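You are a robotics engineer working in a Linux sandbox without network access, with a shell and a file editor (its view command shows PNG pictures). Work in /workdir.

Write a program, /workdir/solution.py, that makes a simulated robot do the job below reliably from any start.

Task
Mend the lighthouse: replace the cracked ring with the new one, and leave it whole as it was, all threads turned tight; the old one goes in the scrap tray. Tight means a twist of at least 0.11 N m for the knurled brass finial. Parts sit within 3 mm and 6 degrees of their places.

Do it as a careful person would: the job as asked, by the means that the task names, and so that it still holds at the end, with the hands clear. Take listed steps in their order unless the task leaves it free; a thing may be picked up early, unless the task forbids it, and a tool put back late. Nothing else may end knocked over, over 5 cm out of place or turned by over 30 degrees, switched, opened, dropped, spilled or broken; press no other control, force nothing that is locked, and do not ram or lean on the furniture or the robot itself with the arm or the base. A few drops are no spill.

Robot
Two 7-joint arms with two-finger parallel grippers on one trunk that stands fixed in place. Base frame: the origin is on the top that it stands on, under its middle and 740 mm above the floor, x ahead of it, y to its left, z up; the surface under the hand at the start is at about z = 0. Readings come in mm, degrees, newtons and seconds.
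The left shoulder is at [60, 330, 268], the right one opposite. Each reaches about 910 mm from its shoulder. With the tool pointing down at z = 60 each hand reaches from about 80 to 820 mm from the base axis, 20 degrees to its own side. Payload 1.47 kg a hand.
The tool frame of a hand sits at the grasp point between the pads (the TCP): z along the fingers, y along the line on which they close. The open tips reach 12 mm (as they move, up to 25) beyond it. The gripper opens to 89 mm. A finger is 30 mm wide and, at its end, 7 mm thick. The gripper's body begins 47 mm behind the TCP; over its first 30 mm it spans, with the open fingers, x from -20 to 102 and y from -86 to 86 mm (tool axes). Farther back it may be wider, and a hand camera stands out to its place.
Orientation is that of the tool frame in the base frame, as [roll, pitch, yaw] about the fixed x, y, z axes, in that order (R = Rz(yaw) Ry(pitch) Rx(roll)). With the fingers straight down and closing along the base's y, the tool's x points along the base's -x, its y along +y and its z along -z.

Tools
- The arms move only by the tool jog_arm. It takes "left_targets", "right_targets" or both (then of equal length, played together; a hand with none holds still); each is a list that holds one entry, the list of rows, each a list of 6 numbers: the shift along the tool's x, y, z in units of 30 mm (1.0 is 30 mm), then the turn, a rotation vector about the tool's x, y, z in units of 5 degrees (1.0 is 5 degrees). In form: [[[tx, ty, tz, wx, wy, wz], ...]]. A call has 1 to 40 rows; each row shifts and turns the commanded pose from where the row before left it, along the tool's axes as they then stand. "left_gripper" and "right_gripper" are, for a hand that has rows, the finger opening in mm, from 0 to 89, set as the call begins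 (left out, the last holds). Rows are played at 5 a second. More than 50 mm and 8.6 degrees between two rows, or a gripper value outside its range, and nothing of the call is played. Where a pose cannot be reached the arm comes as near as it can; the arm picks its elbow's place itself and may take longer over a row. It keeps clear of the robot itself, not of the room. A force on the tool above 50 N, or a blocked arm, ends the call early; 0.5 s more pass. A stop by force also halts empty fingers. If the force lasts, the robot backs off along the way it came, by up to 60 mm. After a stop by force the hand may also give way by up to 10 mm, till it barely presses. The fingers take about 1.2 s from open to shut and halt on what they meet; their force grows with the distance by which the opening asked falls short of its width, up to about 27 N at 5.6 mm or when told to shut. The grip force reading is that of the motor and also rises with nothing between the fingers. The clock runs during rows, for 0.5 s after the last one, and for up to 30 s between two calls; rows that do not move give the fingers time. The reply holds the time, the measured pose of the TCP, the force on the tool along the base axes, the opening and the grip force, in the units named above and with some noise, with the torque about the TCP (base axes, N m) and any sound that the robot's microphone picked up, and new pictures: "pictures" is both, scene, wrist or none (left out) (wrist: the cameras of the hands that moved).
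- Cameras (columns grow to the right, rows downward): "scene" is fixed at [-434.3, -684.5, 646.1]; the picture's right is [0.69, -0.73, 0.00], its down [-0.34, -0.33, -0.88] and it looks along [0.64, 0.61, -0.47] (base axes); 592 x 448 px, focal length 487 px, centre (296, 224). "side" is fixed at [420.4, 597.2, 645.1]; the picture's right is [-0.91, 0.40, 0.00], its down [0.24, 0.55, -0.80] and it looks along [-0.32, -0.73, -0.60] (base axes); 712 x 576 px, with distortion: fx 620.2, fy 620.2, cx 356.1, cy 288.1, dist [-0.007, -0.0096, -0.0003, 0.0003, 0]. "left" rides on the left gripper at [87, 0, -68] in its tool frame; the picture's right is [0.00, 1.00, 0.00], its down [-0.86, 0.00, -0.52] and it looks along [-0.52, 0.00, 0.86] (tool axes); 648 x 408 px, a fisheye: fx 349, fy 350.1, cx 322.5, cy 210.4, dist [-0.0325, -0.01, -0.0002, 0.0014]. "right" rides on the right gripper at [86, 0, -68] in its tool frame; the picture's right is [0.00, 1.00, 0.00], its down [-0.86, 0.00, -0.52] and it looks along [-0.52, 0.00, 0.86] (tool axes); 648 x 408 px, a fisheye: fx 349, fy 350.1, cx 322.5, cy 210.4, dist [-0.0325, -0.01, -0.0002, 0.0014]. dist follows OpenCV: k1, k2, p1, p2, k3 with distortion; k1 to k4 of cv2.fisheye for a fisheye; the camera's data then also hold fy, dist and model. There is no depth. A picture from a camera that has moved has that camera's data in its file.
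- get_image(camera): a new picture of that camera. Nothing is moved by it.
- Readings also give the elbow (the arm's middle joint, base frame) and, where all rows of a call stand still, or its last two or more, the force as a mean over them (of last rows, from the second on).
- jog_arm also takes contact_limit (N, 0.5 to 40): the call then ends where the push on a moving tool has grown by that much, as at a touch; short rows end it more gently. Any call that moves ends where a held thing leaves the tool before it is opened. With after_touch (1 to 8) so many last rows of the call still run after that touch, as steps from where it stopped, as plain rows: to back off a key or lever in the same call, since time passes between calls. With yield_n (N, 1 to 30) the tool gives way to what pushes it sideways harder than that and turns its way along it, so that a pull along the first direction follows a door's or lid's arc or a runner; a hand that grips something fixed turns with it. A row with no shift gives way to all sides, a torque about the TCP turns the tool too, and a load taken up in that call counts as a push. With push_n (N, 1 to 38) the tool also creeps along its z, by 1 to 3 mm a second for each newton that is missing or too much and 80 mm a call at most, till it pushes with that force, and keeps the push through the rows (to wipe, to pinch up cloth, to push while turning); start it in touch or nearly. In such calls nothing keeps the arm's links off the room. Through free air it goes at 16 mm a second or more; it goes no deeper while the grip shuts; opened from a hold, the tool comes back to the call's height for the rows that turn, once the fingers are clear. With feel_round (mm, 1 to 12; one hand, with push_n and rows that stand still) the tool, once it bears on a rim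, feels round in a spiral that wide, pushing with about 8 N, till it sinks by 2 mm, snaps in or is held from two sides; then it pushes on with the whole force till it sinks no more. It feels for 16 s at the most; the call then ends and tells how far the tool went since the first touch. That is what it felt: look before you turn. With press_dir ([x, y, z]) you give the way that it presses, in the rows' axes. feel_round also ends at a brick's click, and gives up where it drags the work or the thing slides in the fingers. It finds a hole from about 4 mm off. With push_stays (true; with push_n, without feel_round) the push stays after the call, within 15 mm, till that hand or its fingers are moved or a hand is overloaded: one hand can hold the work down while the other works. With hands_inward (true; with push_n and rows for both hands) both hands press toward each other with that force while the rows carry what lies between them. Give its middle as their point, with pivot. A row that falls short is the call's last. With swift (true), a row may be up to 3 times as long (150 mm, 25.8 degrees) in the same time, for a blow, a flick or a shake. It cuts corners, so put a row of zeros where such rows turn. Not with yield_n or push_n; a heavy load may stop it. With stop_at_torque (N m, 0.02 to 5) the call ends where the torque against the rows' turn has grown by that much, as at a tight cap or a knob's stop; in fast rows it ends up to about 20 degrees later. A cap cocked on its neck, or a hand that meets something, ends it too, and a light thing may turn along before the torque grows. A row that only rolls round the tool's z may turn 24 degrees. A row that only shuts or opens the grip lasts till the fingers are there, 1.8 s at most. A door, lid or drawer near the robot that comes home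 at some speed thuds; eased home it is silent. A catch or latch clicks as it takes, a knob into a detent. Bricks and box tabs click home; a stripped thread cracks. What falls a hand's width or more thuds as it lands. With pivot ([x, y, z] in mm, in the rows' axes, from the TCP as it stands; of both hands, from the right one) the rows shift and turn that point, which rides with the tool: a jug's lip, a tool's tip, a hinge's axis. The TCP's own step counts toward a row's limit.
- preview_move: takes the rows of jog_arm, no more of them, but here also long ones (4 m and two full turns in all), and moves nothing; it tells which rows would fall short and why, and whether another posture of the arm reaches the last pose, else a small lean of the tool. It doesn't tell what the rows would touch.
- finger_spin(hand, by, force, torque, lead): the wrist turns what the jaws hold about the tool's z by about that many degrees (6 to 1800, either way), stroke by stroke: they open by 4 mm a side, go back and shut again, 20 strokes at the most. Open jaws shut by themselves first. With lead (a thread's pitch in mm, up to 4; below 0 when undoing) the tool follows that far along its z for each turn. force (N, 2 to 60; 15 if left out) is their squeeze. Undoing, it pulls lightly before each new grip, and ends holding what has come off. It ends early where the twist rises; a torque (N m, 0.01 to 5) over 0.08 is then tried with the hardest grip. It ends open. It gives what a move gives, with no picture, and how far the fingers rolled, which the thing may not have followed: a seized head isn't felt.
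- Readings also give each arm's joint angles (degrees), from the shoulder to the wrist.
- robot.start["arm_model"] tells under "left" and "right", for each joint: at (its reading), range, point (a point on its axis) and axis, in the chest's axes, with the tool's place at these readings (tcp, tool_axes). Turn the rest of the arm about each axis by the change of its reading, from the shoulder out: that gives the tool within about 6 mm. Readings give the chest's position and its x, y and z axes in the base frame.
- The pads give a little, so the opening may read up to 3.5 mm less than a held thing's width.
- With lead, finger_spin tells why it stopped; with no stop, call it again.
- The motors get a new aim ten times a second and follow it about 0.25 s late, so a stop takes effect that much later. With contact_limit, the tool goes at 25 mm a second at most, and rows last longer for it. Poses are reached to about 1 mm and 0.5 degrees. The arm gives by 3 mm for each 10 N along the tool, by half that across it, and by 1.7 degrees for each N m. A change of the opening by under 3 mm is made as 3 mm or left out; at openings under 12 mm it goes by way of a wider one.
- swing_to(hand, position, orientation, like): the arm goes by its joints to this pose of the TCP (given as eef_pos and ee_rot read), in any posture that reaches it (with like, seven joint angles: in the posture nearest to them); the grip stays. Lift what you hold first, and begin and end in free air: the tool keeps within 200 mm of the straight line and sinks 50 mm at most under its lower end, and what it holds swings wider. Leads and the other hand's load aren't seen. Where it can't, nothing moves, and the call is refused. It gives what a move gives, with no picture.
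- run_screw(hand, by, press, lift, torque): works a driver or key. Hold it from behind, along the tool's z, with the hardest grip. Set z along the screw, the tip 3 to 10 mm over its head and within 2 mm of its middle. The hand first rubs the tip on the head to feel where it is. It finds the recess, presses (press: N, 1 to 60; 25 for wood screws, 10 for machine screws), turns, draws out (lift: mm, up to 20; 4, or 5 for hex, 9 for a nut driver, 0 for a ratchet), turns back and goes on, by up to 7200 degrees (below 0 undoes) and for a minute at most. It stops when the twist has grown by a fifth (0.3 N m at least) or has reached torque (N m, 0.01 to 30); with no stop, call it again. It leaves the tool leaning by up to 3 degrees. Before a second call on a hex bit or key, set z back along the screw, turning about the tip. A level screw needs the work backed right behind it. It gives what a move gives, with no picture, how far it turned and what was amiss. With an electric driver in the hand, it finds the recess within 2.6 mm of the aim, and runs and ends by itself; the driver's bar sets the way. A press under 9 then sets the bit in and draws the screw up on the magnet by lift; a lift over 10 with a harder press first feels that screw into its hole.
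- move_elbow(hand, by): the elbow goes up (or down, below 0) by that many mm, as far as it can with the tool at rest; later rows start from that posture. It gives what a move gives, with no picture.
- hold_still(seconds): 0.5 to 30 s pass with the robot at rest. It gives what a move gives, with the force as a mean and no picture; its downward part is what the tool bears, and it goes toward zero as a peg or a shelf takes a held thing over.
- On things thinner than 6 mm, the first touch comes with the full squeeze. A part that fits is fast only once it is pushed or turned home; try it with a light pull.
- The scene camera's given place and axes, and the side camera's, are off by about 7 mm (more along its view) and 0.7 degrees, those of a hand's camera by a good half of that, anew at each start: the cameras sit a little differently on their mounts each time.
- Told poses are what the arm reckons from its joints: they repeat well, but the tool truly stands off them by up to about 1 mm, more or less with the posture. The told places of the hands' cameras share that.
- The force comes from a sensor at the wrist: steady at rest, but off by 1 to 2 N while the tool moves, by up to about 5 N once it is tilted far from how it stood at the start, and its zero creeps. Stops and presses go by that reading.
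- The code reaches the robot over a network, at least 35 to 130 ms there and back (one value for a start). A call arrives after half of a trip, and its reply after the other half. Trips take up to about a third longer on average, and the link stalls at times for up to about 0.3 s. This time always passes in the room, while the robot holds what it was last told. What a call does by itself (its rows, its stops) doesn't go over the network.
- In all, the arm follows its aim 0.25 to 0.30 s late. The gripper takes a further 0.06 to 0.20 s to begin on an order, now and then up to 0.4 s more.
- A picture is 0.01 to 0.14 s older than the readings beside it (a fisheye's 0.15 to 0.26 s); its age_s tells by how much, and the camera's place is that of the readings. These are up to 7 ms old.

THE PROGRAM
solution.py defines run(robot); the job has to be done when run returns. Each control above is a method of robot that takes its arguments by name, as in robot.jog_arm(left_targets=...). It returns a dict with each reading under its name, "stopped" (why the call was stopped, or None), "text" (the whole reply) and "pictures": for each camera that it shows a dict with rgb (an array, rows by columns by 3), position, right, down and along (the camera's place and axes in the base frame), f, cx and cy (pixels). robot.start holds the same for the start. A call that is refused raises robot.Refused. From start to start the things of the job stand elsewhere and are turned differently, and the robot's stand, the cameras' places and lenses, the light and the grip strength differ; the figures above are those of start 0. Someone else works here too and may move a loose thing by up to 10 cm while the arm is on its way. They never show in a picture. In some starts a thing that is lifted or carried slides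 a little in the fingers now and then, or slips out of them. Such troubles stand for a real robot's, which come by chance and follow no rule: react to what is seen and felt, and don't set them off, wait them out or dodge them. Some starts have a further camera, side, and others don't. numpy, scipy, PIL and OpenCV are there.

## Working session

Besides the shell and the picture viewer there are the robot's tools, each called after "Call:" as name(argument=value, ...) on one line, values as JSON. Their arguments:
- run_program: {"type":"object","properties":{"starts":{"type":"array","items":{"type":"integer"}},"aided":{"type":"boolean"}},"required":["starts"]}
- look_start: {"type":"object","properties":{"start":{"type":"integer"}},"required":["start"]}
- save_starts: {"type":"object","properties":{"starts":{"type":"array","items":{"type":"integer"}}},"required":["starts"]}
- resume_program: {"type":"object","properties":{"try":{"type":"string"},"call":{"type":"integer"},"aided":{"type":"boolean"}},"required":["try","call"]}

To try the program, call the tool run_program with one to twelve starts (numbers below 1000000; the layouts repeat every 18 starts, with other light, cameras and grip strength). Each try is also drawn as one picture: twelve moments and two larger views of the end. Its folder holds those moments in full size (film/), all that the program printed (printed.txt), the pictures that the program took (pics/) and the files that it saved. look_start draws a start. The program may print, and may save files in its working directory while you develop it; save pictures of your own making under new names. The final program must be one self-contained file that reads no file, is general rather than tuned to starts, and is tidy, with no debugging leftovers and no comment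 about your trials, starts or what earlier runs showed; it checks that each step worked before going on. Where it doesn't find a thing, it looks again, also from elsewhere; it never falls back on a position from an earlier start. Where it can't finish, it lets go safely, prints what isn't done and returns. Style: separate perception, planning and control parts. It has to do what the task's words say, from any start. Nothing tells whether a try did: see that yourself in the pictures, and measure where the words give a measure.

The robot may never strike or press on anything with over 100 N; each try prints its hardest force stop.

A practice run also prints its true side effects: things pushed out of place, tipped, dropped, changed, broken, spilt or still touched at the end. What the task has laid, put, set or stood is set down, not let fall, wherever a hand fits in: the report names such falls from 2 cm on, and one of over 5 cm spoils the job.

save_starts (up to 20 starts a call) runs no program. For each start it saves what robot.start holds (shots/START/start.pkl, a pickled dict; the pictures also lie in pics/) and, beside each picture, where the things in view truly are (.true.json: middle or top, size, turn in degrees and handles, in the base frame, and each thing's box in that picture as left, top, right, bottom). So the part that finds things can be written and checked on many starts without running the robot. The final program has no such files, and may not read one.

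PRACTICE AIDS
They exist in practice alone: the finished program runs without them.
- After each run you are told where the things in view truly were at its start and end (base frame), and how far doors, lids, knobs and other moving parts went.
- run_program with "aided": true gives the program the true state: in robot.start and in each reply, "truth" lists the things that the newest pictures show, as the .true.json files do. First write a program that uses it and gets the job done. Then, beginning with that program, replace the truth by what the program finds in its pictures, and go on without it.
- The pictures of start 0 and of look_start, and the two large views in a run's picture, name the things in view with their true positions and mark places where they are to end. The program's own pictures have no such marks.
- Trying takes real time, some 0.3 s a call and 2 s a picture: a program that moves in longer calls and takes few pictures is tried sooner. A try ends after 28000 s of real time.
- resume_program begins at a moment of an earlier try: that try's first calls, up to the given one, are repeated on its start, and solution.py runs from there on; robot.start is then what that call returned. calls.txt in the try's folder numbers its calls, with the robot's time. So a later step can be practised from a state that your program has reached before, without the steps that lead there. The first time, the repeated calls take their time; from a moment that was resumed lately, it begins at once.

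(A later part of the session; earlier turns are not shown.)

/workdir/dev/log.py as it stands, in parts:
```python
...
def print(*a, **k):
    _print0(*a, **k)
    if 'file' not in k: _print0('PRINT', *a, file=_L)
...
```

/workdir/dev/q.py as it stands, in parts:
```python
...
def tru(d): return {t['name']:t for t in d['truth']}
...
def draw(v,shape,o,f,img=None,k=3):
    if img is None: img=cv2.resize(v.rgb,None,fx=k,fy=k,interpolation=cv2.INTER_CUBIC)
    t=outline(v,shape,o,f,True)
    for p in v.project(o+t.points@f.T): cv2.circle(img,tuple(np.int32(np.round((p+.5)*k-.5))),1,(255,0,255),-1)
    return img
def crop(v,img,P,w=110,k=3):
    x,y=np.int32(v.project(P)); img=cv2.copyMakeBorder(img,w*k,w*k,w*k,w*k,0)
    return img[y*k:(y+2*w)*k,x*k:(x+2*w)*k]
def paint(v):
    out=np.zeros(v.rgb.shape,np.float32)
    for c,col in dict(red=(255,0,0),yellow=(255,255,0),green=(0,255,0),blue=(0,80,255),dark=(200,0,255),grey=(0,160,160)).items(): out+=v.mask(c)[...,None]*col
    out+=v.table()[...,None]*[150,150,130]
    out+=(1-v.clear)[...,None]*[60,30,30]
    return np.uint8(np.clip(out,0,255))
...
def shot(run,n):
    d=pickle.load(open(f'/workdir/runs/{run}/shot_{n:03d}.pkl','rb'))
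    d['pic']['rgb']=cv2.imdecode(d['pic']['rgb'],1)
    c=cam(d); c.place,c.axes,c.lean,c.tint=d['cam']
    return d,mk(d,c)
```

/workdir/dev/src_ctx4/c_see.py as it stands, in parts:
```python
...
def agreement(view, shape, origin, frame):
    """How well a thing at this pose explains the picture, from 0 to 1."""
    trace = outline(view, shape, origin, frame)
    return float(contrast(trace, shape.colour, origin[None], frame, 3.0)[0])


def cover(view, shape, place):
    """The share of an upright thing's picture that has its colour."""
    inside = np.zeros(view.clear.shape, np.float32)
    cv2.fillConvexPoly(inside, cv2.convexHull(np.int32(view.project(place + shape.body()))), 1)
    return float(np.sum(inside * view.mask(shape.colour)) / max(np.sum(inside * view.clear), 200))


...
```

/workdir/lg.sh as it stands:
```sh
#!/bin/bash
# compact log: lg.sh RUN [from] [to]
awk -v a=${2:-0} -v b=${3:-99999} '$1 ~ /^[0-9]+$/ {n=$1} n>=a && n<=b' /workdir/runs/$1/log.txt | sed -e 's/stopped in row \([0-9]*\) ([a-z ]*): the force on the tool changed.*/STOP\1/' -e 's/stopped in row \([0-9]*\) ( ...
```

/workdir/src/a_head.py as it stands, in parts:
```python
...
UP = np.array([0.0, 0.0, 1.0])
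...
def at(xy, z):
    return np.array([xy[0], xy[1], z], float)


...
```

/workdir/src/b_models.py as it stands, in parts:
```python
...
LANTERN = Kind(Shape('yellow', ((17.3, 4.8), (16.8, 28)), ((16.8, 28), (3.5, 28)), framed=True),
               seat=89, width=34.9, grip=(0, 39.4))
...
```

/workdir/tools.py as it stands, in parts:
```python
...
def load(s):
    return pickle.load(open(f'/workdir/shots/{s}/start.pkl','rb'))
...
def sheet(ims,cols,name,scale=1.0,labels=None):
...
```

View /workdir/v/a.png

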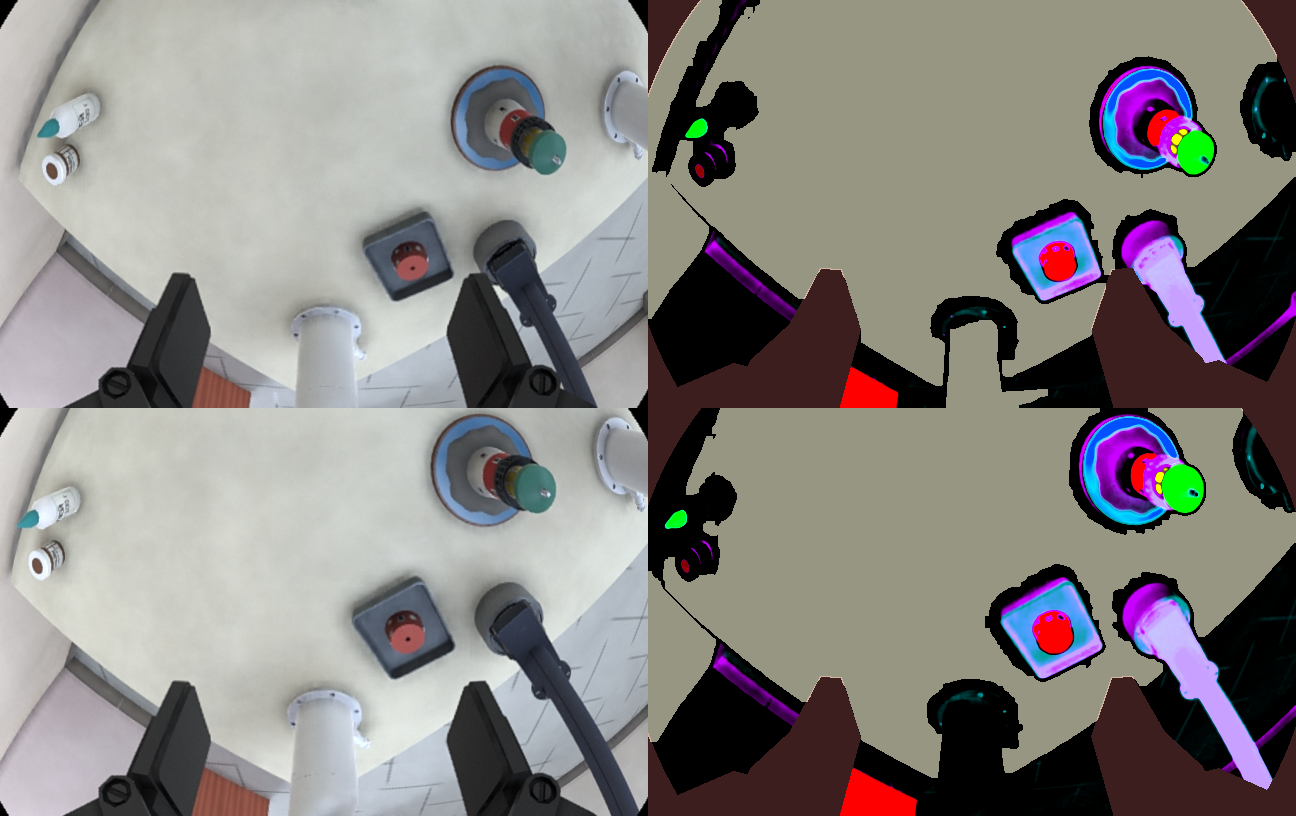

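```bash
cd /workdir && W=200 ./lg.sh 026_start14 165 215; echo; W=200 ./lg.sh 026_start15 146 185
```

```text
166 329.9 l go<travel [165.1,69.6,139.1] [20.1,-6.7] F [0.0,0.4,0.0] T 0.02 op 72.9 0.0 E [-21,47] 
PIC 23 look<take
   fit red [125.3  60.9   0. ] 0.91 moved 15.1 err [-0.7 -0.1  0. ] tilt 0 yaw -158.0
169 332.4 l go<trim [168.5,55.9,138.8] [20.0,-6.7] F [-0.2,0.3,0.0] T 0.02 op 72.9 0.1 E [-15,34] 
170 337.6 l feel<go_in [132.6,60.8,40.5] [20.1,-6.4] F [0.2,0.2,0.0] T 0.02 op 72.9 0.1 E [12,-26] 
PIC 24 look<take
   fit red [125.1  60.9   0. ] 0.79 moved 0.1 err [-0.9 -0.1  0. ] tilt 0 yaw -158.0
173 340.1 l go<trim [133.3,60.1,40.6] [19.7,-6.5] F [0.0,0.0,0.0] T 0.01 op 72.9 0.1 E [11,-24] 
174 341.9 l set_fingers<take [133.3,60.1,40.6] [19.9,-6.5] F [-0.2,-0.3,-0.1] T -0.01 op 49.2 27.3 E [11,-24] 
175 343.8 l go<come_out [168.6,55.8,139.7] [19.9,-6.3] F [0.2,-0.2,-1.0] T -0.01 op 49.2 27.0 E [-13,34] 
   plan best<park 144 0.1s ['l [330. -80.] roll 100 tilt 20 sw 0.0 c 6.1+0.0'] 0
177 349.8 l go<travel [361.7,-49.4,138.9] [19.8,43.1] F [-0.1,-0.6,-0.5] T -0.02 op 47.5 22.8 E [68,-78] 
PRINT Trying again: the new ring has left the fingers.
   plan best<lookout<find 90 0.1s ['l [426. -55.] roll 0 tilt 0 sw 0.0 c 0.3+0.0'] 0
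179 353.8 l go<travel [427.1,-54.5,345.4] [0.4,-46.4] F [0.3,-0.1,-0.1] T -0.01 op 88.8 0.0 E [74,-80]  heard: thud
PIC 25 look<find
   fit red [360.7 -41.    0. ] 0.92 moved 8.8 err [-1.3  0.   0. ] tilt 0 yaw -112.0
   fit red [313.9 173.5   0. ] 0.85 moved 23.1 err [-2.1  3.5 -4. ] tilt 0 yaw 14.0
   plan best<lookout<find 90 0.1s ['l [309. -10.] roll 0 tilt 0 sw 0.0 c 0.0+0.0'] 0
183 357.4 l go<travel [308.8,-10.7,343.9] [-0.1,-53.8] F [0.0,-0.3,-0.2] T 0.0 op 88.8 0.0 E [-3,2] 
PIC 26 look<find
   fit red [360.8 -41.4   0. ] 0.90 moved 5.4 err [-1.2 -0.4  0. ] tilt 0 yaw -112.0
   fit red [315.3 172.6   0. ] 0.91 moved 17.1 err [-0.7  2.6 -4. ] tilt 0 yaw 14.0
   plan pick 1837 0.3s ['l [361. -41.] roll 0 tilt -30 sw 0.0 c 0.5+0.0','l [ 190. -100.] roll -30 tilt -30 sw 0.0 c 0.1+0.0'] 0
   plan best<lookout<read_windows 60 0.1s ['l [361. -41.] roll -60 tilt 0 sw 0.0 c 1.0+0.0'] 0
189 363.3 l go<travel [348.1,-75.4,130.6] [0.0,-111.1] F [-0.1,-0.2,-0.4] T 0.0 op 88.8 0.0 E [62,-93] 
PIC 27 look<read_windows
   fit red [361.3 -41.2   0. ] 0.95 moved 0.5 err [-0.7 -0.2  0. ] tilt 0 yaw -112.0
   windows 67.51778146724676 0.577 0.0
   windows 67.51778146724676 0.577 0.0
   plan pick 1835 0.7s ['l [361. -41.] roll 0 tilt -30 sw 0.0 c 0.5+0.2','l [ 190. -100.] roll -50 tilt -30 sw 0.0 c 0.2+0.0'] 0
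194 369.2 l go<travel [322.4,6.1,120.1] [-30.2,-50.6] F [0.0,0.0,-0.1] T 0.0 op 72.9 0.0 E [-4,-7] 
PIC 28 look<take
   fit red [361.1 -41.2   0. ] 0.82 moved 0.2 err [-0.9 -0.2  0. ] tilt 0 yaw -112.0
197 375.7 l feel<go_in [356.0,-34.8,29.6] [-30.1,-51.3] F [0.1,0.2,0.6] T -0.01 op 72.9 0.1 E [83,-117] 
PIC 29 look<take
   fit red [361. -41.   0.] 0.80 moved 0.2 err [-1. -0.  0.] tilt 0 yaw -112.0
200 378.6 l set_fingers<take [356.0,-34.8,29.7] [-30.1,-51.2] F [0.3,0.2,0.4] T -0.04 op 52.1 27.1 E [83,-116] 
201 380.4 l go<come_out [322.6,6.3,120.7] [-29.9,-51.0] F [0.1,0.0,-0.3] T -0.01 op 52.1 27.1 E [-3,-5] 
   plan best<put 4 0.1s ['l [ 190. -100.] roll -46 tilt -30 sw 0.0 c 0.2+0.0'] 0
203 384.6 l go<travel [193.5,-93.1,200.1] [-30.0,-118.8] F [0.3,-0.2,-0.6] T -0.04 op 52.1 27.2 E [14,23] 
PIC 30 look<aim<thread_on
   held red [-8.   0.1 29.7] -30.0 score 0.85 change [-0.1  0.1  0.1] err [-0.2  0.2  0.7] tilt 0 yaw 180.0
   fit blue [190.  -99.7   0. ] 0.94 moved 0.2 err [-0.   0.3  0. ] tilt 0 yaw -90.0
206 387.2 l go<trim [194.1,-92.5,180.6] [-30.3,-118.7] F [0.2,-0.4,-0.2] T -0.03 op 52.1 27.3 E [16,11] 
207 391.2 l feel<slide [193.9,-92.9,162.9] [-30.3,-118.7] F [0.0,-0.1,-0.5] T -0.01 op 52.1 27.7 E [17,-1] 
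208 395.2 l feel<slide [194.1,-92.7,88.7] [-30.0,-119.1] F [-0.1,0.0,-0.4] T 0.01 op 52.1 27.1 E [20,-64] 
209 397.7 l feel<slide [194.8,-92.6,81.6] [-30.3,-118.7] F [0.0,0.5,1.4] T -0.03 op 52.1 27.6 E [21,-71] STOP9
210 398.8 l wait<relieve<slide<thread_on [194.8,-92.6,81.6] [-30.3,-118.7] F [0.4,-0.3,0.3] T -0.06 op 52.1 27.1 E [21,-71] 
211 399.9 l feel<slide [194.8,-92.6,81.6] [-30.3,-118.7] F [-0.3,0.3,1.4] T -0.03 op 52.1 27.2 E [21,-71] STOP3
212 401.0 l wait<relieve<slide<thread_on [194.8,-92.7,81.6] [-30.3,-118.7] F [0.2,0.1,0.6] T -0.04 op 52.1 26.9 E [21,-71] 
213 402.3 l feel<slide [194.8,-92.8,81.5] [-30.3,-118.9] F [0.2,0.3,0.4] T -0.03 op 52.1 27.2 E [21,-72] STOP3
214 403.4 l wait<relieve<slide<thread_on [194.7,-92.9,81.5] [-30.3,-118.9] F [0.3,-0.1,0.0] T -0.03 op 52.1 27.4 E [21,-72] 
215 404.8 l set_fingers<let_go<thread_on [194.1,-92.4,81.6] [-30.3,-118.9] F [0.5,-0.2,-0.1] T -0.04 op 72.9 0.0 E [21,-71] 

147 292.2 l go<travel [188.3,-92.3,198.9] [-30.3,-72.9] F [-1.2,0.7,0.4] T 0.06 op 72.8 0.1 E [-31,36] 
PIC 20 look<take
   fit blue [ 189.6 -100.     0. ] 0.96 moved 0.6 err [-0.4  0.   0. ] tilt 0 yaw -90.0
   onrod red [189.8 -99.5  51.3] 0.91 err [-0.2  0.5 -0.7] tilt 0 yaw -90.0
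150 299.5 l feel<go_in [186.5,-91.2,82.8] [-30.2,-73.0] F [-0.6,0.9,0.4] T 0.02 op 72.8 0.0 E [20,-65] 
151 300.7 l go<trim [186.8,-91.3,81.5] [-30.2,-73.0] F [-0.9,1.0,0.3] T 0.03 op 72.8 0.1 E [20,-66] 
152 302.8 l set_fingers<take [186.9,-91.6,81.7] [-30.0,-73.1] F [-0.8,0.7,0.1] T 0.06 op 51.5 24.0 E [17,-66] 
153 303.9 l wait<relieve<come_out<take [186.9,-91.6,81.7] [-30.0,-73.1] F [-0.8,0.2,0.3] T 0.06 op 51.5 24.5 E [17,-66] 
154 306.7 l feel<slide [187.3,-91.4,127.5] [-30.0,-72.8] F [-0.4,1.1,-0.9] T 0.02 op 43.7 22.2 E [-4,-19] STOP11
PRINT Trying again: the cracked ring has left the fingers.
155 308.1 l set_fingers<back_off [187.3,-91.4,127.5] [-30.0,-72.8] F [-0.7,1.0,0.0] T 0.02 op 55.7 0.0 E [-4,-19] 
156 309.4 l go<come_out [186.5,-91.7,199.4] [-30.0,-72.8] F [-1.1,0.5,-0.1] T 0.05 op 55.7 0.0 E [-28,40] 
   plan best<lookout<find_on_rod 60 0.1s ['l [ 190. -100.] roll 0 tilt 0 sw 0.0 c 0.9+0.0'] 0
158 311.8 l go<travel [190.2,-99.6,200.5] [-0.3,-73.2] F [-0.4,0.6,0.5] T 0.0 op 88.8 0.0 E [9,-39] 
PIC 21 look<find_on_rod
   fit blue [ 190.  -100.1    0. ] 0.93 moved 0.4 err [-0.  -0.1  0. ] tilt 0 yaw -90.0
   onrod red [190.3 -99.7  51.8] 0.82 err [ 0.3  0.3 -0.2] tilt 0 yaw -90.0
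   plan pick 2146 0.2s ['l [ 190. -100.] roll 0 tilt -30 sw 0.0 c 0.1+0.0','l [314. 109.] roll 60 tilt -30 sw 0.0 c 0.6+0.0'] 0
163 315.7 l go<travel [187.4,-92.7,199.8] [-29.8,-73.2] F [-0.9,0.1,0.3] T 0.06 op 72.8 0.1 E [-30,37] 
PIC 22 look<take
   fit blue [ 189.6 -100.     0. ] 0.96 moved 0.4 err [-0.4 -0.   0. ] tilt 0 yaw -90.0
   onrod red [190.2 -99.6  51.9] 0.90 err [ 0.2  0.4 -0.1] tilt 0 yaw -90.0
166 322.8 l feel<go_in [186.2,-91.7,80.9] [-30.3,-73.0] F [-1.1,0.5,0.4] T 0.05 op 72.8 0.1 E [22,-67] 
167 324.0 l go<trim [186.9,-91.6,82.0] [-30.0,-73.2] F [-0.8,0.5,0.3] T 0.04 op 72.8 0.0 E [19,-66] 
168 325.6 l set_fingers<take [186.9,-92.4,82.4] [-29.8,-73.2] F [-0.1,1.2,2.8] T 0.02 op 51.5 24.3 E [21,-64] 
169 326.6 l wait<relieve<come_out<take [186.9,-92.4,82.4] [-29.9,-73.2] F [0.0,1.7,4.0] T 0.02 op 51.5 23.9 E [21,-64] 
170 327.8 l relieve<come_out<take [186.8,-92.3,82.4] [-29.8,-73.2] F [0.1,0.7,0.9] T 0.06 op 51.5 24.6 E [21,-64] 
171 329.9 l feel<slide [186.8,-91.7,109.3] [-29.8,-73.3] F [-0.8,0.7,-0.5] T 0.07 op 51.5 24.8 E [8,-36] STOP7
172 330.9 l wait<relieve<slide<come_out [186.8,-91.8,109.4] [-29.8,-73.3] F [-0.9,0.9,-0.4] T 0.06 op 51.5 24.2 E [8,-36] 
173 339.3 l feel<slide [187.0,-92.0,199.6] [-29.8,-73.3] F [-1.2,0.1,-0.8] T 0.07 op 51.5 25.1 E [-24,40] 
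   plan best<put 27 0.4s ['l [314. 109.] roll -80 tilt -30 sw 0.0 c 0.7+0.0'] 0
175 343.4 l go<travel [345.4,162.8,125.3] [-30.0,-120.8] F [-2.1,0.0,-1.5] T 0.15 op 51.5 23.7 E [28,117] 
PIC 23 look<set_down
   held red [-8.7  0.1 31.1] -29.6 score 0.91 change [-1.4  0.1  0.7] err [-0.8  0.2 -0.3] tilt 0 yaw -138.0
   fit grey [309.2 123.4   0. ] 0.86 moved 14.7 err [0.2 0.4 0. ] tilt None yaw -57.0
178 345.9 l go<trim [340.4,173.7,126.8] [-29.5,-120.9] F [-1.7,-0.1,-1.1] T 0.11 op 51.5 24.2 E [18,127] 
179 350.9 l feel<go_in [312.6,130.8,43.2] [-29.5,-121.2] F [-2.0,-0.1,-1.4] T 0.13 op 51.5 23.9 E [84,77] 
180 353.4 l feel<set_down [314.3,129.0,35.2] [-29.8,-121.1] F [-1.6,0.0,0.1] T 0.09 op 51.5 24.7 E [95,76] STOP9
181 354.4 l wait<relieve<set_down [313.3,129.6,35.3] [-29.8,-121.1] F [-1.6,0.0,-0.3] T 0.13 op 51.5 24.3 E [94,75] 
182 355.8 l set_fingers<let_go<set_down [313.3,129.6,35.2] [-29.8,-121.1] F [-1.7,0.0,-0.4] T 0.13 op 63.6 0.0 E [94,75] 
183 357.4 l go<come_out [340.0,174.2,126.1] [-29.8,-121.0] F [-1.7,-0.2,-0.4] T 0.11 op 63.6 0.1 E [15,121] 
PIC 24 look<set_down
   fit red [309.  122.3   4. ] 0.90 moved 0.6 err [-0.   0.3  0. ] tilt 0 yaw -138.0
STEP 6 bring new ring rod after call 185
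   plan pick 1379 0.4s ['l [140.  65.] roll -90 tilt -30 sw 0.0 c 1.0+0.0','l [ 190. -100.] roll 0 tilt -30 sw 0.0 c 0.1+0.0'] 0
   plan best<lookout<read_windows 57 0.1s ['l [140.  65.] roll 20 tilt 0 sw 0.0 c 0.6+0.0'] 0
```

```bash
cd /workdir && for s in 8 16 2 3; do echo == $s; grep -B4 -A1 "PRINT Trying" runs/026_start$s/log.txt | sed -e 's/ J \[[^]]*\]//' -e 's/stopped in row \([0-9]*\) ([a-z ]*): the force on the tool changed.*/STOP\1/' | cut -c1-190; done
```

```text
== 8
242 466.1 r go<travel [212.4, 182.9, 120.6] [179.9, -29.9, 117.9] F [0.4, -1.5, -0.7] T -0.02 op 73.0 0.0 E [90, 84] 
PIC 34 look<take<fetch<bring
   fit red [184.3 236.5   0. ] 0.89 moved 0.6 err [ 0.3 -0.5  0. ] tilt 0 yaw -43.0
245 470.0 r feel<go_in [204.2, 200.5, 90.7] [179.7, -29.5, 118.0] F [-0.9, 0.5, 1.5] T -0.03 op 73.0 0.2 E [108, 107] STOP10
PRINT Trying again: the hand touched something on its way down.
246 471.4 r set_fingers<back_off [204.1, 200.0, 91.0] [179.7, -29.4, 117.8] F [-1.4, 3.0, 1.9] T 0.06 op 84.7 0.1 E [108, 107] 
--
   fit yellow [359.9   9.9   0. ] 0.76 moved 0.2 err [-0.1 -0.1  0. ] tilt 0 yaw -91.0
350 647.0 r feel<go_in [359.8, 10.2, 38.4] [-179.8, -0.2, 68.2] F [0.1, 0.3, -0.1] T -0.02 op 50.9 0.0 E [94, 91] 
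PIC 49 look<take<fetch<bring
   fit yellow [360.    9.8   0. ] 0.33 moved 0.1 err [ 0.  -0.2  0. ] tilt 0 yaw -91.0
PRINT Trying again: the lantern is not where it was.
353 649.8 r set_fingers<back_off [359.8, 10.2, 38.5] [-179.8, -0.2, 68.2] F [0.1, 0.5, -0.2] T -0.02 op 62.7 0.1 E [94, 91] 
== 16
110 225.1 l set_fingers<let_go<set_down [380.1, 30.0, 40.0] [180.0, 0.1, -3.2] F [-0.3, -0.2, -0.4] T 0.0 op 50.4 0.1 E [103, -64] 
111 226.7 l go<come_out [380.0, 29.2, 144.5] [180.0, 0.0, -3.2] F [-0.3, -0.2, -0.4] T 0.0 op 50.4 0.0 E [41, -37] 
PIC 15 look<set_down<bring
   fit yellow [379.5  29.4   0. ] 0.31 moved 0.7 err [-0.5 -0.6  0. ] tilt 0 yaw -29.0
PRINT Trying again: the lantern is not where it was.
   plan best<lookout<find<bring 90 0.1s ['l [450.  30.] roll 0 tilt 0 sw 0.0 c 0.1+0.0'] 0
--
   plan pick<fetch<bring 569 0.2s ['l [380.  29.] roll 40 tilt 0 sw 0.0 c 0.1+0.0', 'l [240. -50.] roll 0 tilt 0 sw 0.0 c 0.0+0.0'] 0
248 433.9 l go<travel [380.4, 28.7, 143.9] [-179.7, 0.3, -3.6] F [-0.7, -0.2, 0.0] T 0.0 op 50.7 0.1 E [43, -38] 
PIC 36 look<take<fetch<bring
   fit yellow [380.1  29.4   0. ] 0.32 moved 0.1 err [ 0.1 -0.6  0. ] tilt 0 yaw -29.0
PRINT Trying again: the lantern is not where it was.
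   plan best<lookout<find<bring 90 0.1s ['l [450.  29.] roll 0 tilt 0 sw 0.0 c 0.1+0.0'] 0
--
   plan pick<fetch<bring 569 0.2s ['l [380.  30.] roll 40 tilt 0 sw 0.0 c 0.1+0.0', 'l [240. -50.] roll 0 tilt 0 sw 0.0 c 0.0+0.0'] 0
265 448.8 l go<travel [379.6, 28.8, 144.0] [179.5, 0.2, -3.3] F [-0.7, 0.0, -0.1] T 0.0 op 50.7 0.1 E [40, -37] 
PIC 40 look<take<fetch<bring
   fit yellow [379.9  29.4   0. ] 0.31 moved 0.4 err [-0.1 -0.6  0. ] tilt 0 yaw -29.0
PRINT Trying again: the lantern is not where it was.
   plan best<lookout<find<bring 90 0.1s ['l [450.  30.] roll 0 tilt 0 sw 0.0 c 0.1+0.0'] 0
== 2
   fit dark [320.1  33.    0. ] 0.86 moved 0.2 err [0.1 0.  0. ] tilt 0 yaw -32.0
201 390.7 r feel<go_in [319.4, 32.6, 23.9] [179.8, -0.1, -6.0] F [-0.5, -0.3, 0.4] T 0.01 op 72.0 0.0 E [87, 105] 
PIC 29 look<take<fetch<bring
   fit dark [328.1  35.    0. ] 0.00 moved 8.2 err [-23.9  74.    0. ] tilt 0 yaw -32.0
PRINT Trying again: the gallery is not where it was.
204 393.1 r set_fingers<back_off [319.4, 32.6, 23.9] [179.8, -0.1, -6.0] F [-0.4, -0.4, 0.4] T 0.01 op 84.0 0.1 E [87, 105] 
== 3
   fit red [197.8  76.5   0. ] 0.81 moved 0.2 err [-0.2  0.5  0. ] tilt 0 yaw -116.0
172 337.0 l feel<go_in [202.9, 82.9, 29.3] [179.8, -29.9, -131.2] F [-0.5, 0.1, 0.2] T 0.03 op 72.9 0.1 E [35, -3] 
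PIC 25 look<take<fetch<bring
   fit red [189.2  67.7   0. ] 0.00 moved 12.2 err [-11.8 -79.3   0. ] tilt 0 yaw -116.0
PRINT Trying again: the new ring is not where it was.
175 339.6 l set_fingers<back_off [202.8, 82.9, 29.2] [179.8, -29.9, -131.5] F [-0.5, 0.0, 0.5] T 0.02 op 84.8 0.1 E [35, -4] 
```

```bash
cd /workdir && grep -n "green\|STEP" runs/026_start17/log.txt | cut -c1-150; python3 - <<'P'
import pickle,glob
for run,names in (('026_start17',['lighthouse roof']),('026_start14',['lighthouse lantern']),('026_start15',['railed gallery','lighthouse lantern'])):
    last={}
    for f in sorted(glob.glob(f'runs/{run}/shot_*.pkl')):
        d=pickle.load(open(f,'rb'))
        for t in d['truth']:
            if t['name'] in names and last.get(t['name'])!=t['yaw']:
                last[t['name']]=t['yaw']; print(run,f[-7:-4],d['tag'],t['name'],t['centre'],t['yaw'])
P
```

```text
1:STEP 0 survey after call 0
18:STEP 1 bring finial table after call 12
80:STEP 2 bring roof table after call 72
85:   onrod green [240.9 -49.8 117.4] 0.94 err [0.9 0.2 0.4] tilt 0 yaw -90.0
95:   held green [ 0.5  0.1 23.9] 0.1 score 0.83 change [-0.2  0.1  0.3] err [ 0.1 -0.5  0.3] tilt 0 yaw -45.0
102:   fit green [421.8 250.2   0. ] 0.91 moved 0.3 err [0.8 0.2 0. ] tilt 0 yaw -44.0
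103:STEP 3 bring lantern table after call 93
126:STEP 4 bring gallery table after call 114
149:STEP 5 bring cracked ring tray after call 135
180:STEP 6 bring new ring rod after call 162
219:STEP 7 bring gallery rod after call 198
248:STEP 8 bring lantern rod after call 225
278:STEP 9 bring roof rod after call 253
283:   fit green [421.6 250.1   0. ] 0.91 moved 0.2 err [0.6 0.1 0. ] tilt 0 yaw -44.0
286:   fit green [421.6 250.2   0. ] 0.79 moved 0.1 err [0.6 0.2 0. ] tilt 0 yaw -44.0
294:   held green [ 0.1  0.  24.7] 0.3 score 0.77 change [-0.   0.   0.3] err [ 0.1 -1.2 -0.3] tilt 0 yaw -97.0
310:   onrod green [240.4 -50.3 117.2] 0.95 err [ 0.4 -0.3  0.2] tilt 0 yaw -97.0
311:STEP 10 bring finial rod after call 284
336:STEP 11 tighten after call 308
382:STEP 12 check_scrap after call 350
026_start17 000 look<survey lighthouse roof [240.0, -50.0, 127.0] -90.0
026_start17 011 look<set_down<bring lighthouse roof [421.0, 249.0, 116.0] -45.0
026_start17 012 look<set_down<bring lighthouse roof [421.0, 250.0, 10.0] -44.0
026_start17 038 look<aim<thread_on<bring lighthouse roof [239.0, -50.0, 179.0] -97.0
026_start14 000 look<survey lighthouse lantern [190.0, -100.0, 103.0] -90.0
026_start14 014 look<set_down<bring lighthouse lantern [489.0, 80.0, 120.0] -47.0
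026_start14 015 look<set_down<bring lighthouse lantern [489.0, 80.0, 14.0] -43.0
026_start14 038 look<aim<thread_on<bring lighthouse lantern [191.0, -101.0, 183.0] -86.0
026_start14 039 look<thread_on<bring lighthouse lantern [190.0, -101.0, 103.0] -85.0
026_start15 000 look<survey railed gallery [190.0, -100.0, 92.0] -90.0
026_start15 000 look<survey lighthouse lantern [190.0, -100.0, 103.0] -90.0
026_start15 014 look<set_down<bring lighthouse lantern [290.0, -261.0, 117.0] -83.0
026_start15 015 look<set_down<bring lighthouse lantern [291.0, -261.0, 14.0] -82.0
026_start15 017 look<set_down<bring railed gallery [369.0, 300.0, 112.0] -19.0
026_start15 032 look<aim<thread_on<bring railed gallery [191.0, -100.0, 179.0] -87.0
026_start15 037 look<aim<thread_on<bring lighthouse lantern [190.0, -100.0, 181.0] -86.0
026_start15 046 look<tighten lighthouse lantern [190.0, -100.0, 103.0] -87.0
```

```bash
cd /workdir && sed -n '80,102p;278,296p' runs/026_start17/log.txt | sed -e 's/ J \[[^]]*\]//' | cut -c1-150; echo; sed -n '/STEP 3/,/STEP 4/p' runs/026_start14/log.txt | sed -e 's/ J \[[^]]*\]//' | cut -c1-150
```

```text
STEP 2 bring roof table after call 72
   plan pick<fetch<bring 58 0.1s ['l [241. -50.] roll 0 tilt 0 sw 0.0 c 0.0+0.0'] 60
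74 162.6 l go<travel [240.9, -49.8, 195.5] [-179.9, 0.0, -64.5] F [0.0, 0.4, 0.3] T 0.0 op 63.7 0.0 E [-8, -20] 
PIC 10 look<take<fetch<bring
   fit blue [240.9 -49.6   0. ] 0.75 moved 0.3 err [0.9 0.4 0. ] tilt 0 yaw -90.0
   onrod green [240.9 -49.8 117.4] 0.94 err [0.9 0.2 0.4] tilt 0 yaw -90.0
77 167.1 l feel<go_in [240.6, -50.3, 142.0] [179.8, 0.0, -64.5] F [-0.1, 0.3, 0.3] T 0.0 op 63.7 0.1 E [11, -38] 
78 168.3 l go<trim [240.6, -50.2, 142.0] [179.8, 0.0, -64.5] F [-0.2, 0.3, 0.4] T 0.0 op 63.7 0.1 E [11, -38] 
79 169.5 l go<trim [241.3, -48.7, 140.6] [-179.7, 0.1, -64.6] F [0.1, 0.2, 0.4] T 0.0 op 63.7 0.1 E [11, -38] 
80 171.6 l set_fingers<take<fetch [241.1, -48.8, 140.8] [-179.8, 0.1, -64.6] F [0.2, 0.3, 0.6] T 0.0 op 48.1 27.3 E [11, -38] 
81 172.6 l wait<relieve<come_out<take [241.1, -48.8, 140.8] [-179.8, 0.1, -64.6] F [0.2, 0.2, 0.6] T 0.0 op 48.1 27.3 E [11, -38] 
82 175.8 l feel<slide [241.7, -49.1, 195.1] [179.8, 0.0, -64.6] F [-0.1, 0.5, 0.3] T 0.0 op 48.1 27.5 E [-8, -21] 
   plan best<park<bring 150 0.1s ['l [421. 250.] roll 0 tilt 0 sw 0.0 c 3.9+0.0'] 0
84 179.9 l go<travel [420.7, 249.8, 129.6] [-179.9, 0.0, -12.7] F [0.1, 0.2, 0.2] T 0.0 op 47.2 26.1 E [-1, 0] 
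PIC 11 look<set_down<bring
   held green [ 0.5  0.1 23.9] 0.1 score 0.83 change [-0.2  0.1  0.3] err [ 0.1 -0.5  0.3] tilt 0 yaw -45.0
87 186.1 l feel<go_in [420.9, 250.3, 31.7] [-179.9, 0.1, -12.2] F [0.1, 0.3, 0.2] T 0.0 op 47.2 26.4 E [76, -17] 
88 188.5 l feel<set_down [421.0, 250.3, 24.1] [180.0, 0.0, -12.2] F [0.2, 0.3, 0.6] T 0.0 op 47.2 25.9 E [82, -18] stopped in row 9 (left hand): the f
89 189.6 l wait<relieve<set_down<bring [421.0, 250.3, 24.1] [180.0, 0.0, -12.2] F [0.0, 0.3, 0.4] T 0.0 op 47.2 26.1 E [82, -18] 
90 190.9 l set_fingers<let_go<set_down [421.0, 250.3, 24.1] [180.0, 0.0, -12.2] F [0.0, 0.2, 0.3] T 0.01 op 63.2 0.0 E [82, -18] 
91 192.5 l go<come_out [420.6, 249.8, 128.7] [180.0, 0.0, -12.3] F [-0.1, 0.4, 0.3] T 0.0 op 63.2 0.0 E [-1, 0] 
PIC 12 look<set_down<bring
   fit green [421.8 250.2   0. ] 0.91 moved 0.3 err [0.8 0.2 0. ] tilt 0 yaw -44.0
STEP 9 bring roof rod after call 253
   plan pick<fetch<bring 575 0.2s ['l [422. 250.] roll 0 tilt 0 sw 0.0 c 0.0+0.0', 'l [241. -50.] roll 0 tilt 0 sw 0.0 c 0.0+0.0'] 0
256 463.1 l go<travel [421.7, 249.9, 131.5] [180.0, -0.1, -12.4] F [-0.2, 0.4, 0.5] T 0.0 op 63.7 0.1 E [5, 37] 
257 464.0 l lift_elbow<travel<take<fetch [421.7, 250.1, 131.4] [180.0, -0.1, -12.4] F [0.0, 0.3, 0.3] T 0.0 op 63.7 0.0 E [5, 37] 
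PIC 36 look<take<fetch<bring
   fit green [421.6 250.1   0. ] 0.91 moved 0.2 err [0.6 0.1 0. ] tilt 0 yaw -44.0
260 470.6 l feel<go_in [422.4, 250.4, 25.7] [-179.9, -0.1, -12.4] F [0.1, 0.6, 0.3] T 0.01 op 63.7 0.2 E [77, -41] 
PIC 37 look<take<fetch<bring
   fit green [421.6 250.2   0. ] 0.79 moved 0.1 err [0.6 0.2 0. ] tilt 0 yaw -44.0
263 472.9 l go<trim [421.3, 249.5, 24.7] [-179.9, -0.1, -12.4] F [-0.1, 0.5, 0.4] T 0.0 op 63.7 0.1 E [76, -41] 
264 474.1 l go<trim [421.6, 251.1, 24.4] [-179.9, -0.1, -12.4] F [-0.3, 0.5, 0.3] T -0.01 op 63.7 0.1 E [77, -41] 
265 476.2 l set_fingers<take<fetch [421.6, 251.1, 24.5] [180.0, -0.1, -12.4] F [-0.3, 0.6, 0.6] T 0.0 op 47.2 27.2 E [77, -41] 
266 478.0 l go<come_out [422.2, 249.2, 130.2] [180.0, -0.1, -12.4] F [-0.2, 0.3, 0.1] T 0.0 op 47.2 27.9 E [7, 38] 
   plan best<put<bring 1 0.1s ['l [241. -50.] roll -0 tilt 0 sw 0.0 c 0.0+0.0'] 0
268 482.1 l go<travel [239.9, -49.7, 193.9] [180.0, 0.3, -64.9] F [0.0, 0.5, 0.1] T 0.0 op 47.2 27.3 E [12, -12] 
PIC 38 look<aim<thread_on<bring
   held green [ 0.1  0.  24.7] 0.3 score 0.77 change [-0.   0.   0.3] err [ 0.1 -1.2 -0.3] tilt 0 yaw -97.0
   fit blue [240.8 -50.    0. ] 0.75 moved 0.1 err [0.8 0.  0. ] tilt 0 yaw -90.0
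271 484.6 l go<trim [241.2, -49.3, 175.5] [180.0, 0.3, -64.9] F [-0.1, 0.5, 0.2] T 0.0 op 47.2 27.0 E [14, -20] 

STEP 3 bring lantern table after call 95
   plan pick<fetch<bring 58 0.1s ['l [ 189. -100.] roll 0 tilt 0 sw 0.0 c 0.9+0.0'] 60
97 207.1 l go<travel [189.1, -99.0, 210.2] [179.7, -0.2, -73.5] F [0.6, 0.4, 0.0] T 0.0 op 50.5 0.1 E [0, -38] 
PIC 13 look<take<fetch<bring
   fit blue [ 189.4 -100.1    0. ] 0.76 moved 0.0 err [-0.6 -0.1  0. ] tilt 0 yaw -90.0
   onrod yellow [189.5 -99.3  88.3] 0.71 err [-0.5  0.7 -0.7] tilt 0 yaw -90.0
100 213.0 l feel<go_in [190.3, -100.8, 128.8] [-179.8, 0.0, -73.4] F [0.5, 0.1, 0.2] T 0.0 op 50.5 0.1 E [34, -65] 
101 214.2 l go<trim [189.8, -99.8, 128.0] [-179.8, 0.0, -72.9] F [0.6, 0.2, 0.4] T 0.0 op 50.5 0.1 E [34, -65] 
102 215.8 l set_fingers<take<fetch [189.4, -100.1, 128.0] [-179.8, 0.0, -72.9] F [0.5, 0.1, 0.4] T 0.0 op 34.6 27.7 E [34, -65] 
103 216.9 l wait<relieve<come_out<take [189.4, -100.1, 128.0] [-179.8, 0.0, -72.9] F [0.3, 0.1, 0.4] T 0.0 op 34.6 27.9 E [34, -65] 
104 221.3 l feel<slide [189.9, -100.0, 209.7] [179.7, -0.2, -72.9] F [0.6, 0.2, -0.7] T -0.01 op 34.6 28.2 E [2, -38] 
   plan best<park<bring 141 0.1s ['l [489.  80.] roll 0 tilt 0 sw 0.0 c 4.3+0.0'] 0
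106 225.6 l go<travel [489.3, 79.3, 144.7] [-179.8, -0.1, -30.4] F [0.3, 0.2, -0.4] T 0.0 op 34.6 27.6 E [96, -42] 
PIC 14 look<set_down<bring
   held yellow [ 0.1 -0.  38.3] 0.2 score 0.83 change [-0.  -0.  -0.7] err [ 0.8  0.5 -0.5] tilt 0 yaw -47.0
109 232.0 l feel<go_in [488.8, 79.4, 44.2] [179.9, 0.5, -30.5] F [0.3, 0.2, -0.4] T 0.0 op 34.6 28.6 E [147, -60] 
110 234.0 l feel<set_down [489.3, 78.7, 39.4] [179.9, 0.5, -30.5] F [0.5, -0.3, 0.4] T 0.0 op 34.3 28.2 E [149, -60] stopped in row 7 (left hand): the
111 235.1 l wait<relieve<set_down<bring [489.3, 78.8, 39.4] [179.9, 0.5, -30.5] F [0.4, -0.2, 0.2] T 0.0 op 34.3 27.8 E [149, -60] 
112 236.5 l set_fingers<let_go<set_down [489.0, 79.0, 39.3] [179.9, 0.5, -30.0] F [0.1, 0.0, -0.1] T -0.01 op 50.5 0.1 E [149, -60] 
113 238.1 l go<come_out [488.6, 79.8, 143.6] [-179.6, 0.3, -30.0] F [0.1, 0.0, -0.3] T 0.0 op 50.5 0.0 E [98, -43] 
PIC 15 look<set_down<bring
   fit yellow [488.4  79.9   0. ] 0.70 moved 1.2 err [-0.6 -0.1  0. ] tilt 0 yaw -43.0
STEP 4 bring gallery table after call 115
```

```bash
cd /workdir && cat > dev/q20.py <<'P'
exec(open('/workdir/dev/q.py').read())
ims=[]
for run,n in (('026_start16',15),('026_start16',36),('026_start8',49),('026_start8',48)):
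    d,v=shot(run,n); t=tru(d)['lighthouse lantern']; o=at(t['centre'],0)
    ims.append(crop(v,draw(v,LANTERN.shape,o,np.eye(3)),o+14*UP,60)); 
    ims.append(crop(v,cv2.resize(paint(v),None,fx=3,fy=3),o+14*UP,60))
    print(agreement(v,LANTERN.shape,o,np.eye(3)),cover(v,LANTERN.shape,o),v.white)
d,v=shot('026_start8',34); ims.append(cv2.resize(v.rgb,None,fx=.55,fy=.55))
print([(t['name'],t.get('centre',t.get('top'))) for t in d['truth']])
sheet(ims,4,'a',1.0)
P
python3 dev/q20.py
```

```text
0.3018074631690979 0.21719379723072052 [151.   147.89 145.99]
0.3086649775505066 0.22850683331489563 [157.73 154.63 152.61]
0.3365468978881836 0.2675357460975647 [148.57 137.01 118.49]
0.7561946511268616 0.795794665813446 [151.73 140.41 121.5 ]
[('new ring', [184.0, 237.0, 15.0]), ('railed gallery', [400.0, 230.0, 10.0]), ('lighthouse lantern', [360.0, 10.0, 14.0]), ('lighthouse roof', [200.0, 10.0, 10.0]), ('knurled brass finial', [260.0, -50.0, 11.0]), ('cracked ring', [174.0, 475.0, 19.0]), ('mayak scrap', [175.0, 476.0, 4.0]), ('lighthouse rock', [240.0, 150.0, 73.0]), ('scrap tray', [175.0, 476.0, 13.0]), ('leaflet', [534.0, -88.0, 133.0])]
```

View /workdir/v/a.png

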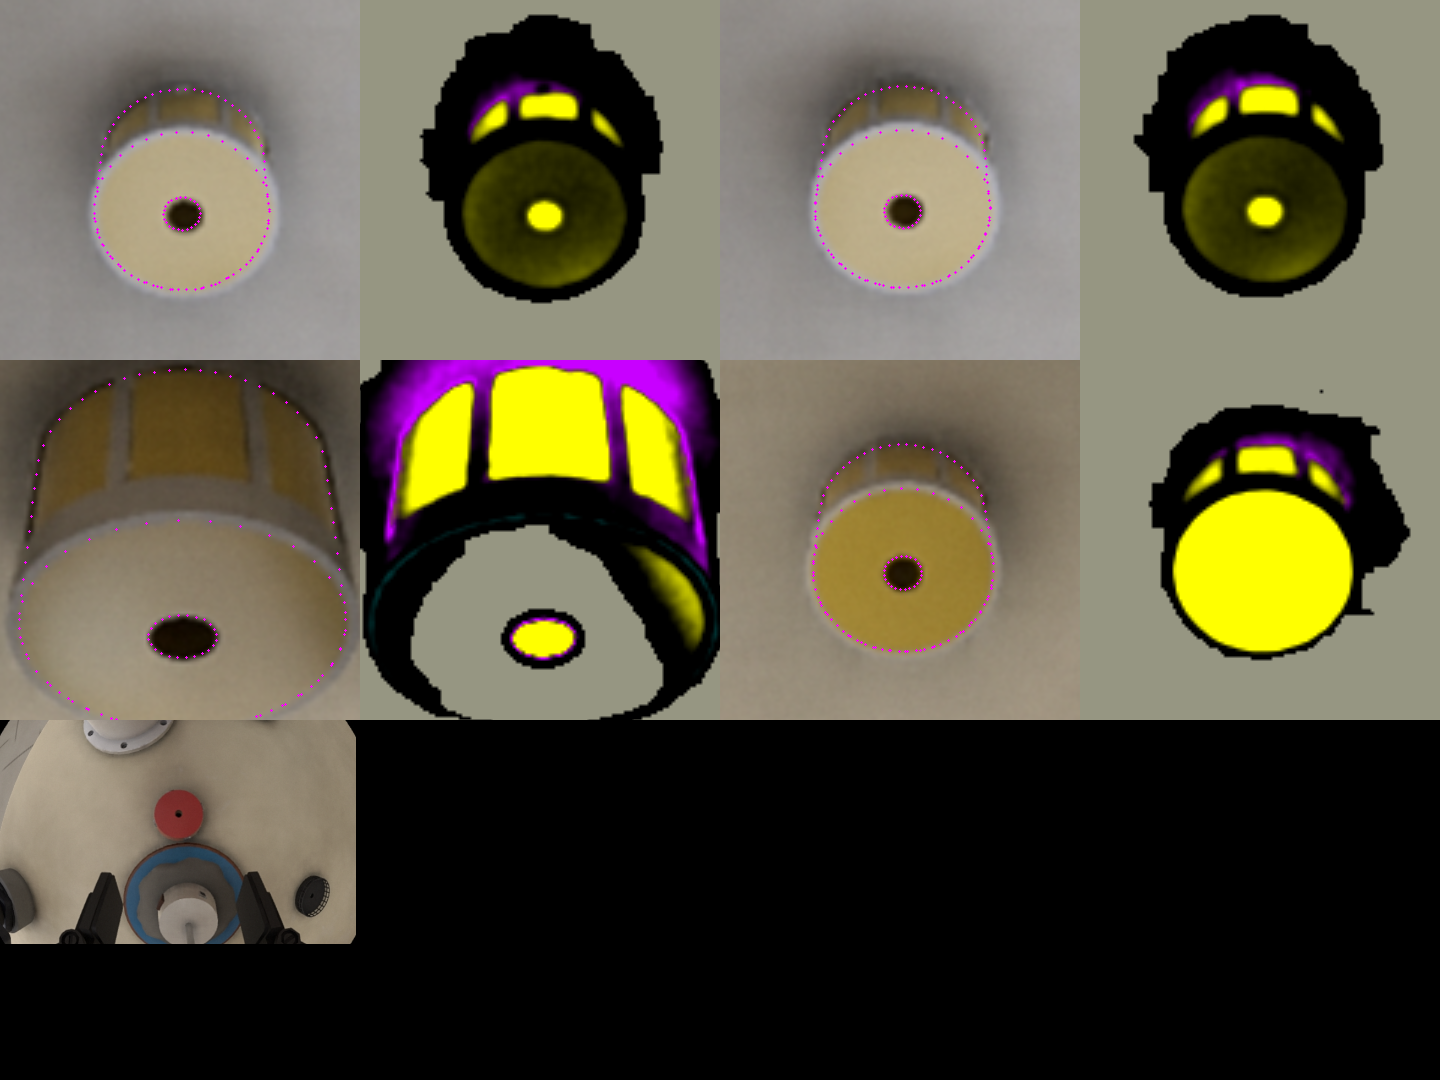

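```bash
cd /workdir && python3 - <<'P'
import re,glob,numpy as np
rows=[]
for f in sorted(glob.glob('runs/02[36]_start*/log.txt')):
    for l in open(f):
        m=re.match(r'\s+(held|onrod|fit) (\w+) .*?(?:score )?(-?\d\.\d\d) .*err \[(.*?)\]',l)
        if m:
            e=np.array(m.group(4).split(),float)
            rows.append((m.group(1),m.group(2),float(m.group(3)),np.linalg.norm(e[:2]),f[5:-8],l.strip()))
for k in ('held','onrod','fit'):
    for c in ('red','dark','yellow','green','blue','grey'):
        r=[x for x in rows if x[0]==k and x[1]==c and x[3]<6]
        if r: print(k,c,len(r),'scores',np.round(np.percentile([x[2] for x in r],[0,5,50]),2),'err',np.round(np.percentile([x[3] for x in r],[50,95,100]),1))
for x in rows:
    if x[0]!='fit' and (x[2]<0.55 or x[3]>1.6): print(x[4],x[5][:150])
P
cat dev/k2.py
```

```text
held red 58 scores [0.75 0.79 0.88] err [0.7 1.5 2.8]
held dark 49 scores [0.65 0.69 0.8 ] err [0.6 1.  1.6]
held yellow 87 scores [0.42 0.52 0.74] err [0.6 1.3 1.9]
held green 45 scores [0.67 0.69 0.79] err [0.5 1.2 1.5]
onrod red 47 scores [0.82 0.86 0.91] err [0.6 1.3 2. ]
onrod dark 43 scores [0.58 0.58 0.61] err [0.7 1.6 1.7]
onrod yellow 103 scores [0.45 0.6  0.91] err [0.4 1.3 1.7]
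onrod green 43 scores [0.93 0.93 0.94] err [0.4 1.1 1.4]
fit red 212 scores [0.   0.78 0.89] err [0.7 4.1 5.7]
fit dark 68 scores [0.32 0.36 0.68] err [0.6 1.5 2.8]
fit yellow 137 scores [0.25 0.41 0.78] err [0.6 1.3 2.2]
fit green 62 scores [0.69 0.75 0.9 ] err [0.6 1.4 1.6]
fit blue 496 scores [0.54 0.71 0.76] err [0.6 4.9 5.9]
fit grey 67 scores [0.64 0.67 0.83] err [1.4 5.7 5.9]
023_start0 held red [-7.9  0.1 30.3] -30.1 score 0.90 change [-0.4  0.1  0.7] err [-0.5  1.8  0.3] tilt 0 yaw 38.0
023_start11 held yellow [ 0.2  0.1 38.1] 0.2 score 0.42 change [ 0.8  0.1 -0.6] err [ 0.7  0.4 -0.7] tilt 0 yaw -90.0
023_start12 held yellow [ 0.2  0.  38.9] 0.2 score 0.50 change [ 0.3  0.  -0.1] err [ 0.5 -0.3  0.3] tilt 0 yaw -89.0
023_start13 held yellow [ 0.1 -0.2 27.7] 0.7 score 0.65 change [-1.1 -0.3 -1. ] err [-1.9 -0.1 -0.2] tilt 9 yaw 89.0
023_start5 held yellow [ 0.1  0.1 42.8] -0.0 score 0.42 change [0.3 0.1 2.7] err [-1.2  0.6  0.6] tilt 1 yaw -89.0
023_start9 onrod yellow [ 190.1 -100.1   89.2] 0.45 err [ 0.1 -0.1  0.2] tilt 0 yaw -88.0
026_start0 held yellow [ 0.6 -0.  39.2] 0.6 score 0.45 change [ 0.6 -0.  -0.2] err [ 1.  -0.3 -0.3] tilt 0 yaw -90.0
026_start10 onrod dark [291.1 274.7  80.5] 0.62 err [ 1.1 -1.3 -1.5] tilt 0 yaw 45.0
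026_start10 onrod yellow [291.4 275.1 142.4] 0.93 err [ 1.4 -0.9  0.4] tilt 0 yaw 48.0
026_start5 onrod dark [190.1 -99.4  80.3] 0.62 err [ 0.1  1.6 -1.7] tilt 0 yaw -90.0
026_start6 onrod red [240.2 250.6  52.4] 0.91 err [1.2 1.6 0.4] tilt 0 yaw -179.0
026_start6 onrod yellow [239.8 249.1  88.3] 0.54 err [-0.2  0.1 -0.7] tilt 0 yaw -91.0
026_start8 held yellow [-0.   0.  39.1] 0.5 score 0.45 change [ 0.4  0.  -0.5] err [ 0.7  0.1 -0.7] tilt 0 yaw -91.0
026_start8 held red [ 6.3 -0.2 40.2] 18.9 score 0.97 change [-0.2 -0.2 -0.2] err [-2.6 -1.   0.6] tilt 1 yaw -9.0
import sys,time,glob; sys.path.insert(0,'/workdir')
for f in sorted(glob.glob('/workdir/src/[a-f]_*.py')): exec(open(f).read())
from tools import truth, load
np.set_printoptions(suppress=True,precision=1,linewidth=200)
TR={0:(106,160,-55),1:(200,200,-90),2:(107,-166,0),10:(70,156,0),6:(210,540,-85),8:(175,476,-85),7:(200,200,0),5:(206,245,-118)}
class R: pass
def place(arm,st):
    j=arm.chain.follow(arm.joints,way(arm.shoulder,[arm.stance,st],40,7.5))[0][-1]
    p,_,o,f=arm.chain.pose(j); h=arm.side
    arm.reply=dict(arm.reply); arm.reply.update({h+'_eef_pos':o,h+'_ee_rot':Rotation.from_matrix(f).as_euler('xyz',degrees=True),h+'_joint angles':j,h+'_elbow':p[3]})
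def show(v,pl): return f'{v.arm.side[0]} {v.place[:2]} roll {v.goal.az - v.arm.bearing(v.place):.0f} tilt {v.goal.tilt:.0f} sw {v.sweep} c {v.cost:.1f}+{pl.posture_cost(v):.1f}'
for s in map(int,sys.argv[1:]):
    r=R(); r.start=load(s); job=Job(r); sc=job.scene; T=truth(s); pl=job.planner; pl.can_do=lambda v: True
    sc.rock.place=at(T.get('lighthouse rock',{'centre':(190,-100)})['centre'],0); sc.rock.where='table'
    sc.new.place=at(T['new ring']['centre'],0); sc.new.where='table'
    sc.tray.place=at(TR[s],0); sc.tray.yaw=TR[s][2]; sc.tray.where='table'
    L=T['leaflet']; sc.table.bare=np.float32((Block(at(L['centre'],0),10,200,(210,96),L['yaw']).level_distance(PLAN)>0)&(PLAN[...,0]<620))
    for a in job.arms: place(a,pl.resting(a))
    ch=pl.choose
    def choose(o):
        t=time.time(); x=ch(o); print('     ',len(o),f'{time.time()-t:.1f}s',x and [show(v,pl) for v in x[0]],x and x[1]); return x
    pl.choose=choose
    print('== layout',s,sc.rock.place,sc.new.place)
    pl.lookout(job.arms,sc.rock.place,345)
    for part,where in ((sc.finial,'table'),(sc.upper[0],'table'),(sc.old,'tray'),(sc.new,'rod')):
        print(part.name,end='')
        if part is sc.old:
            for p in sc.upper: p.where='lost'
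        try: v,relay=pl.pick(part,where)
        except Trouble as t: print(t); continue
        v.arm.camera.calibrated=True
        if part is sc.old: part.where='lost'
```

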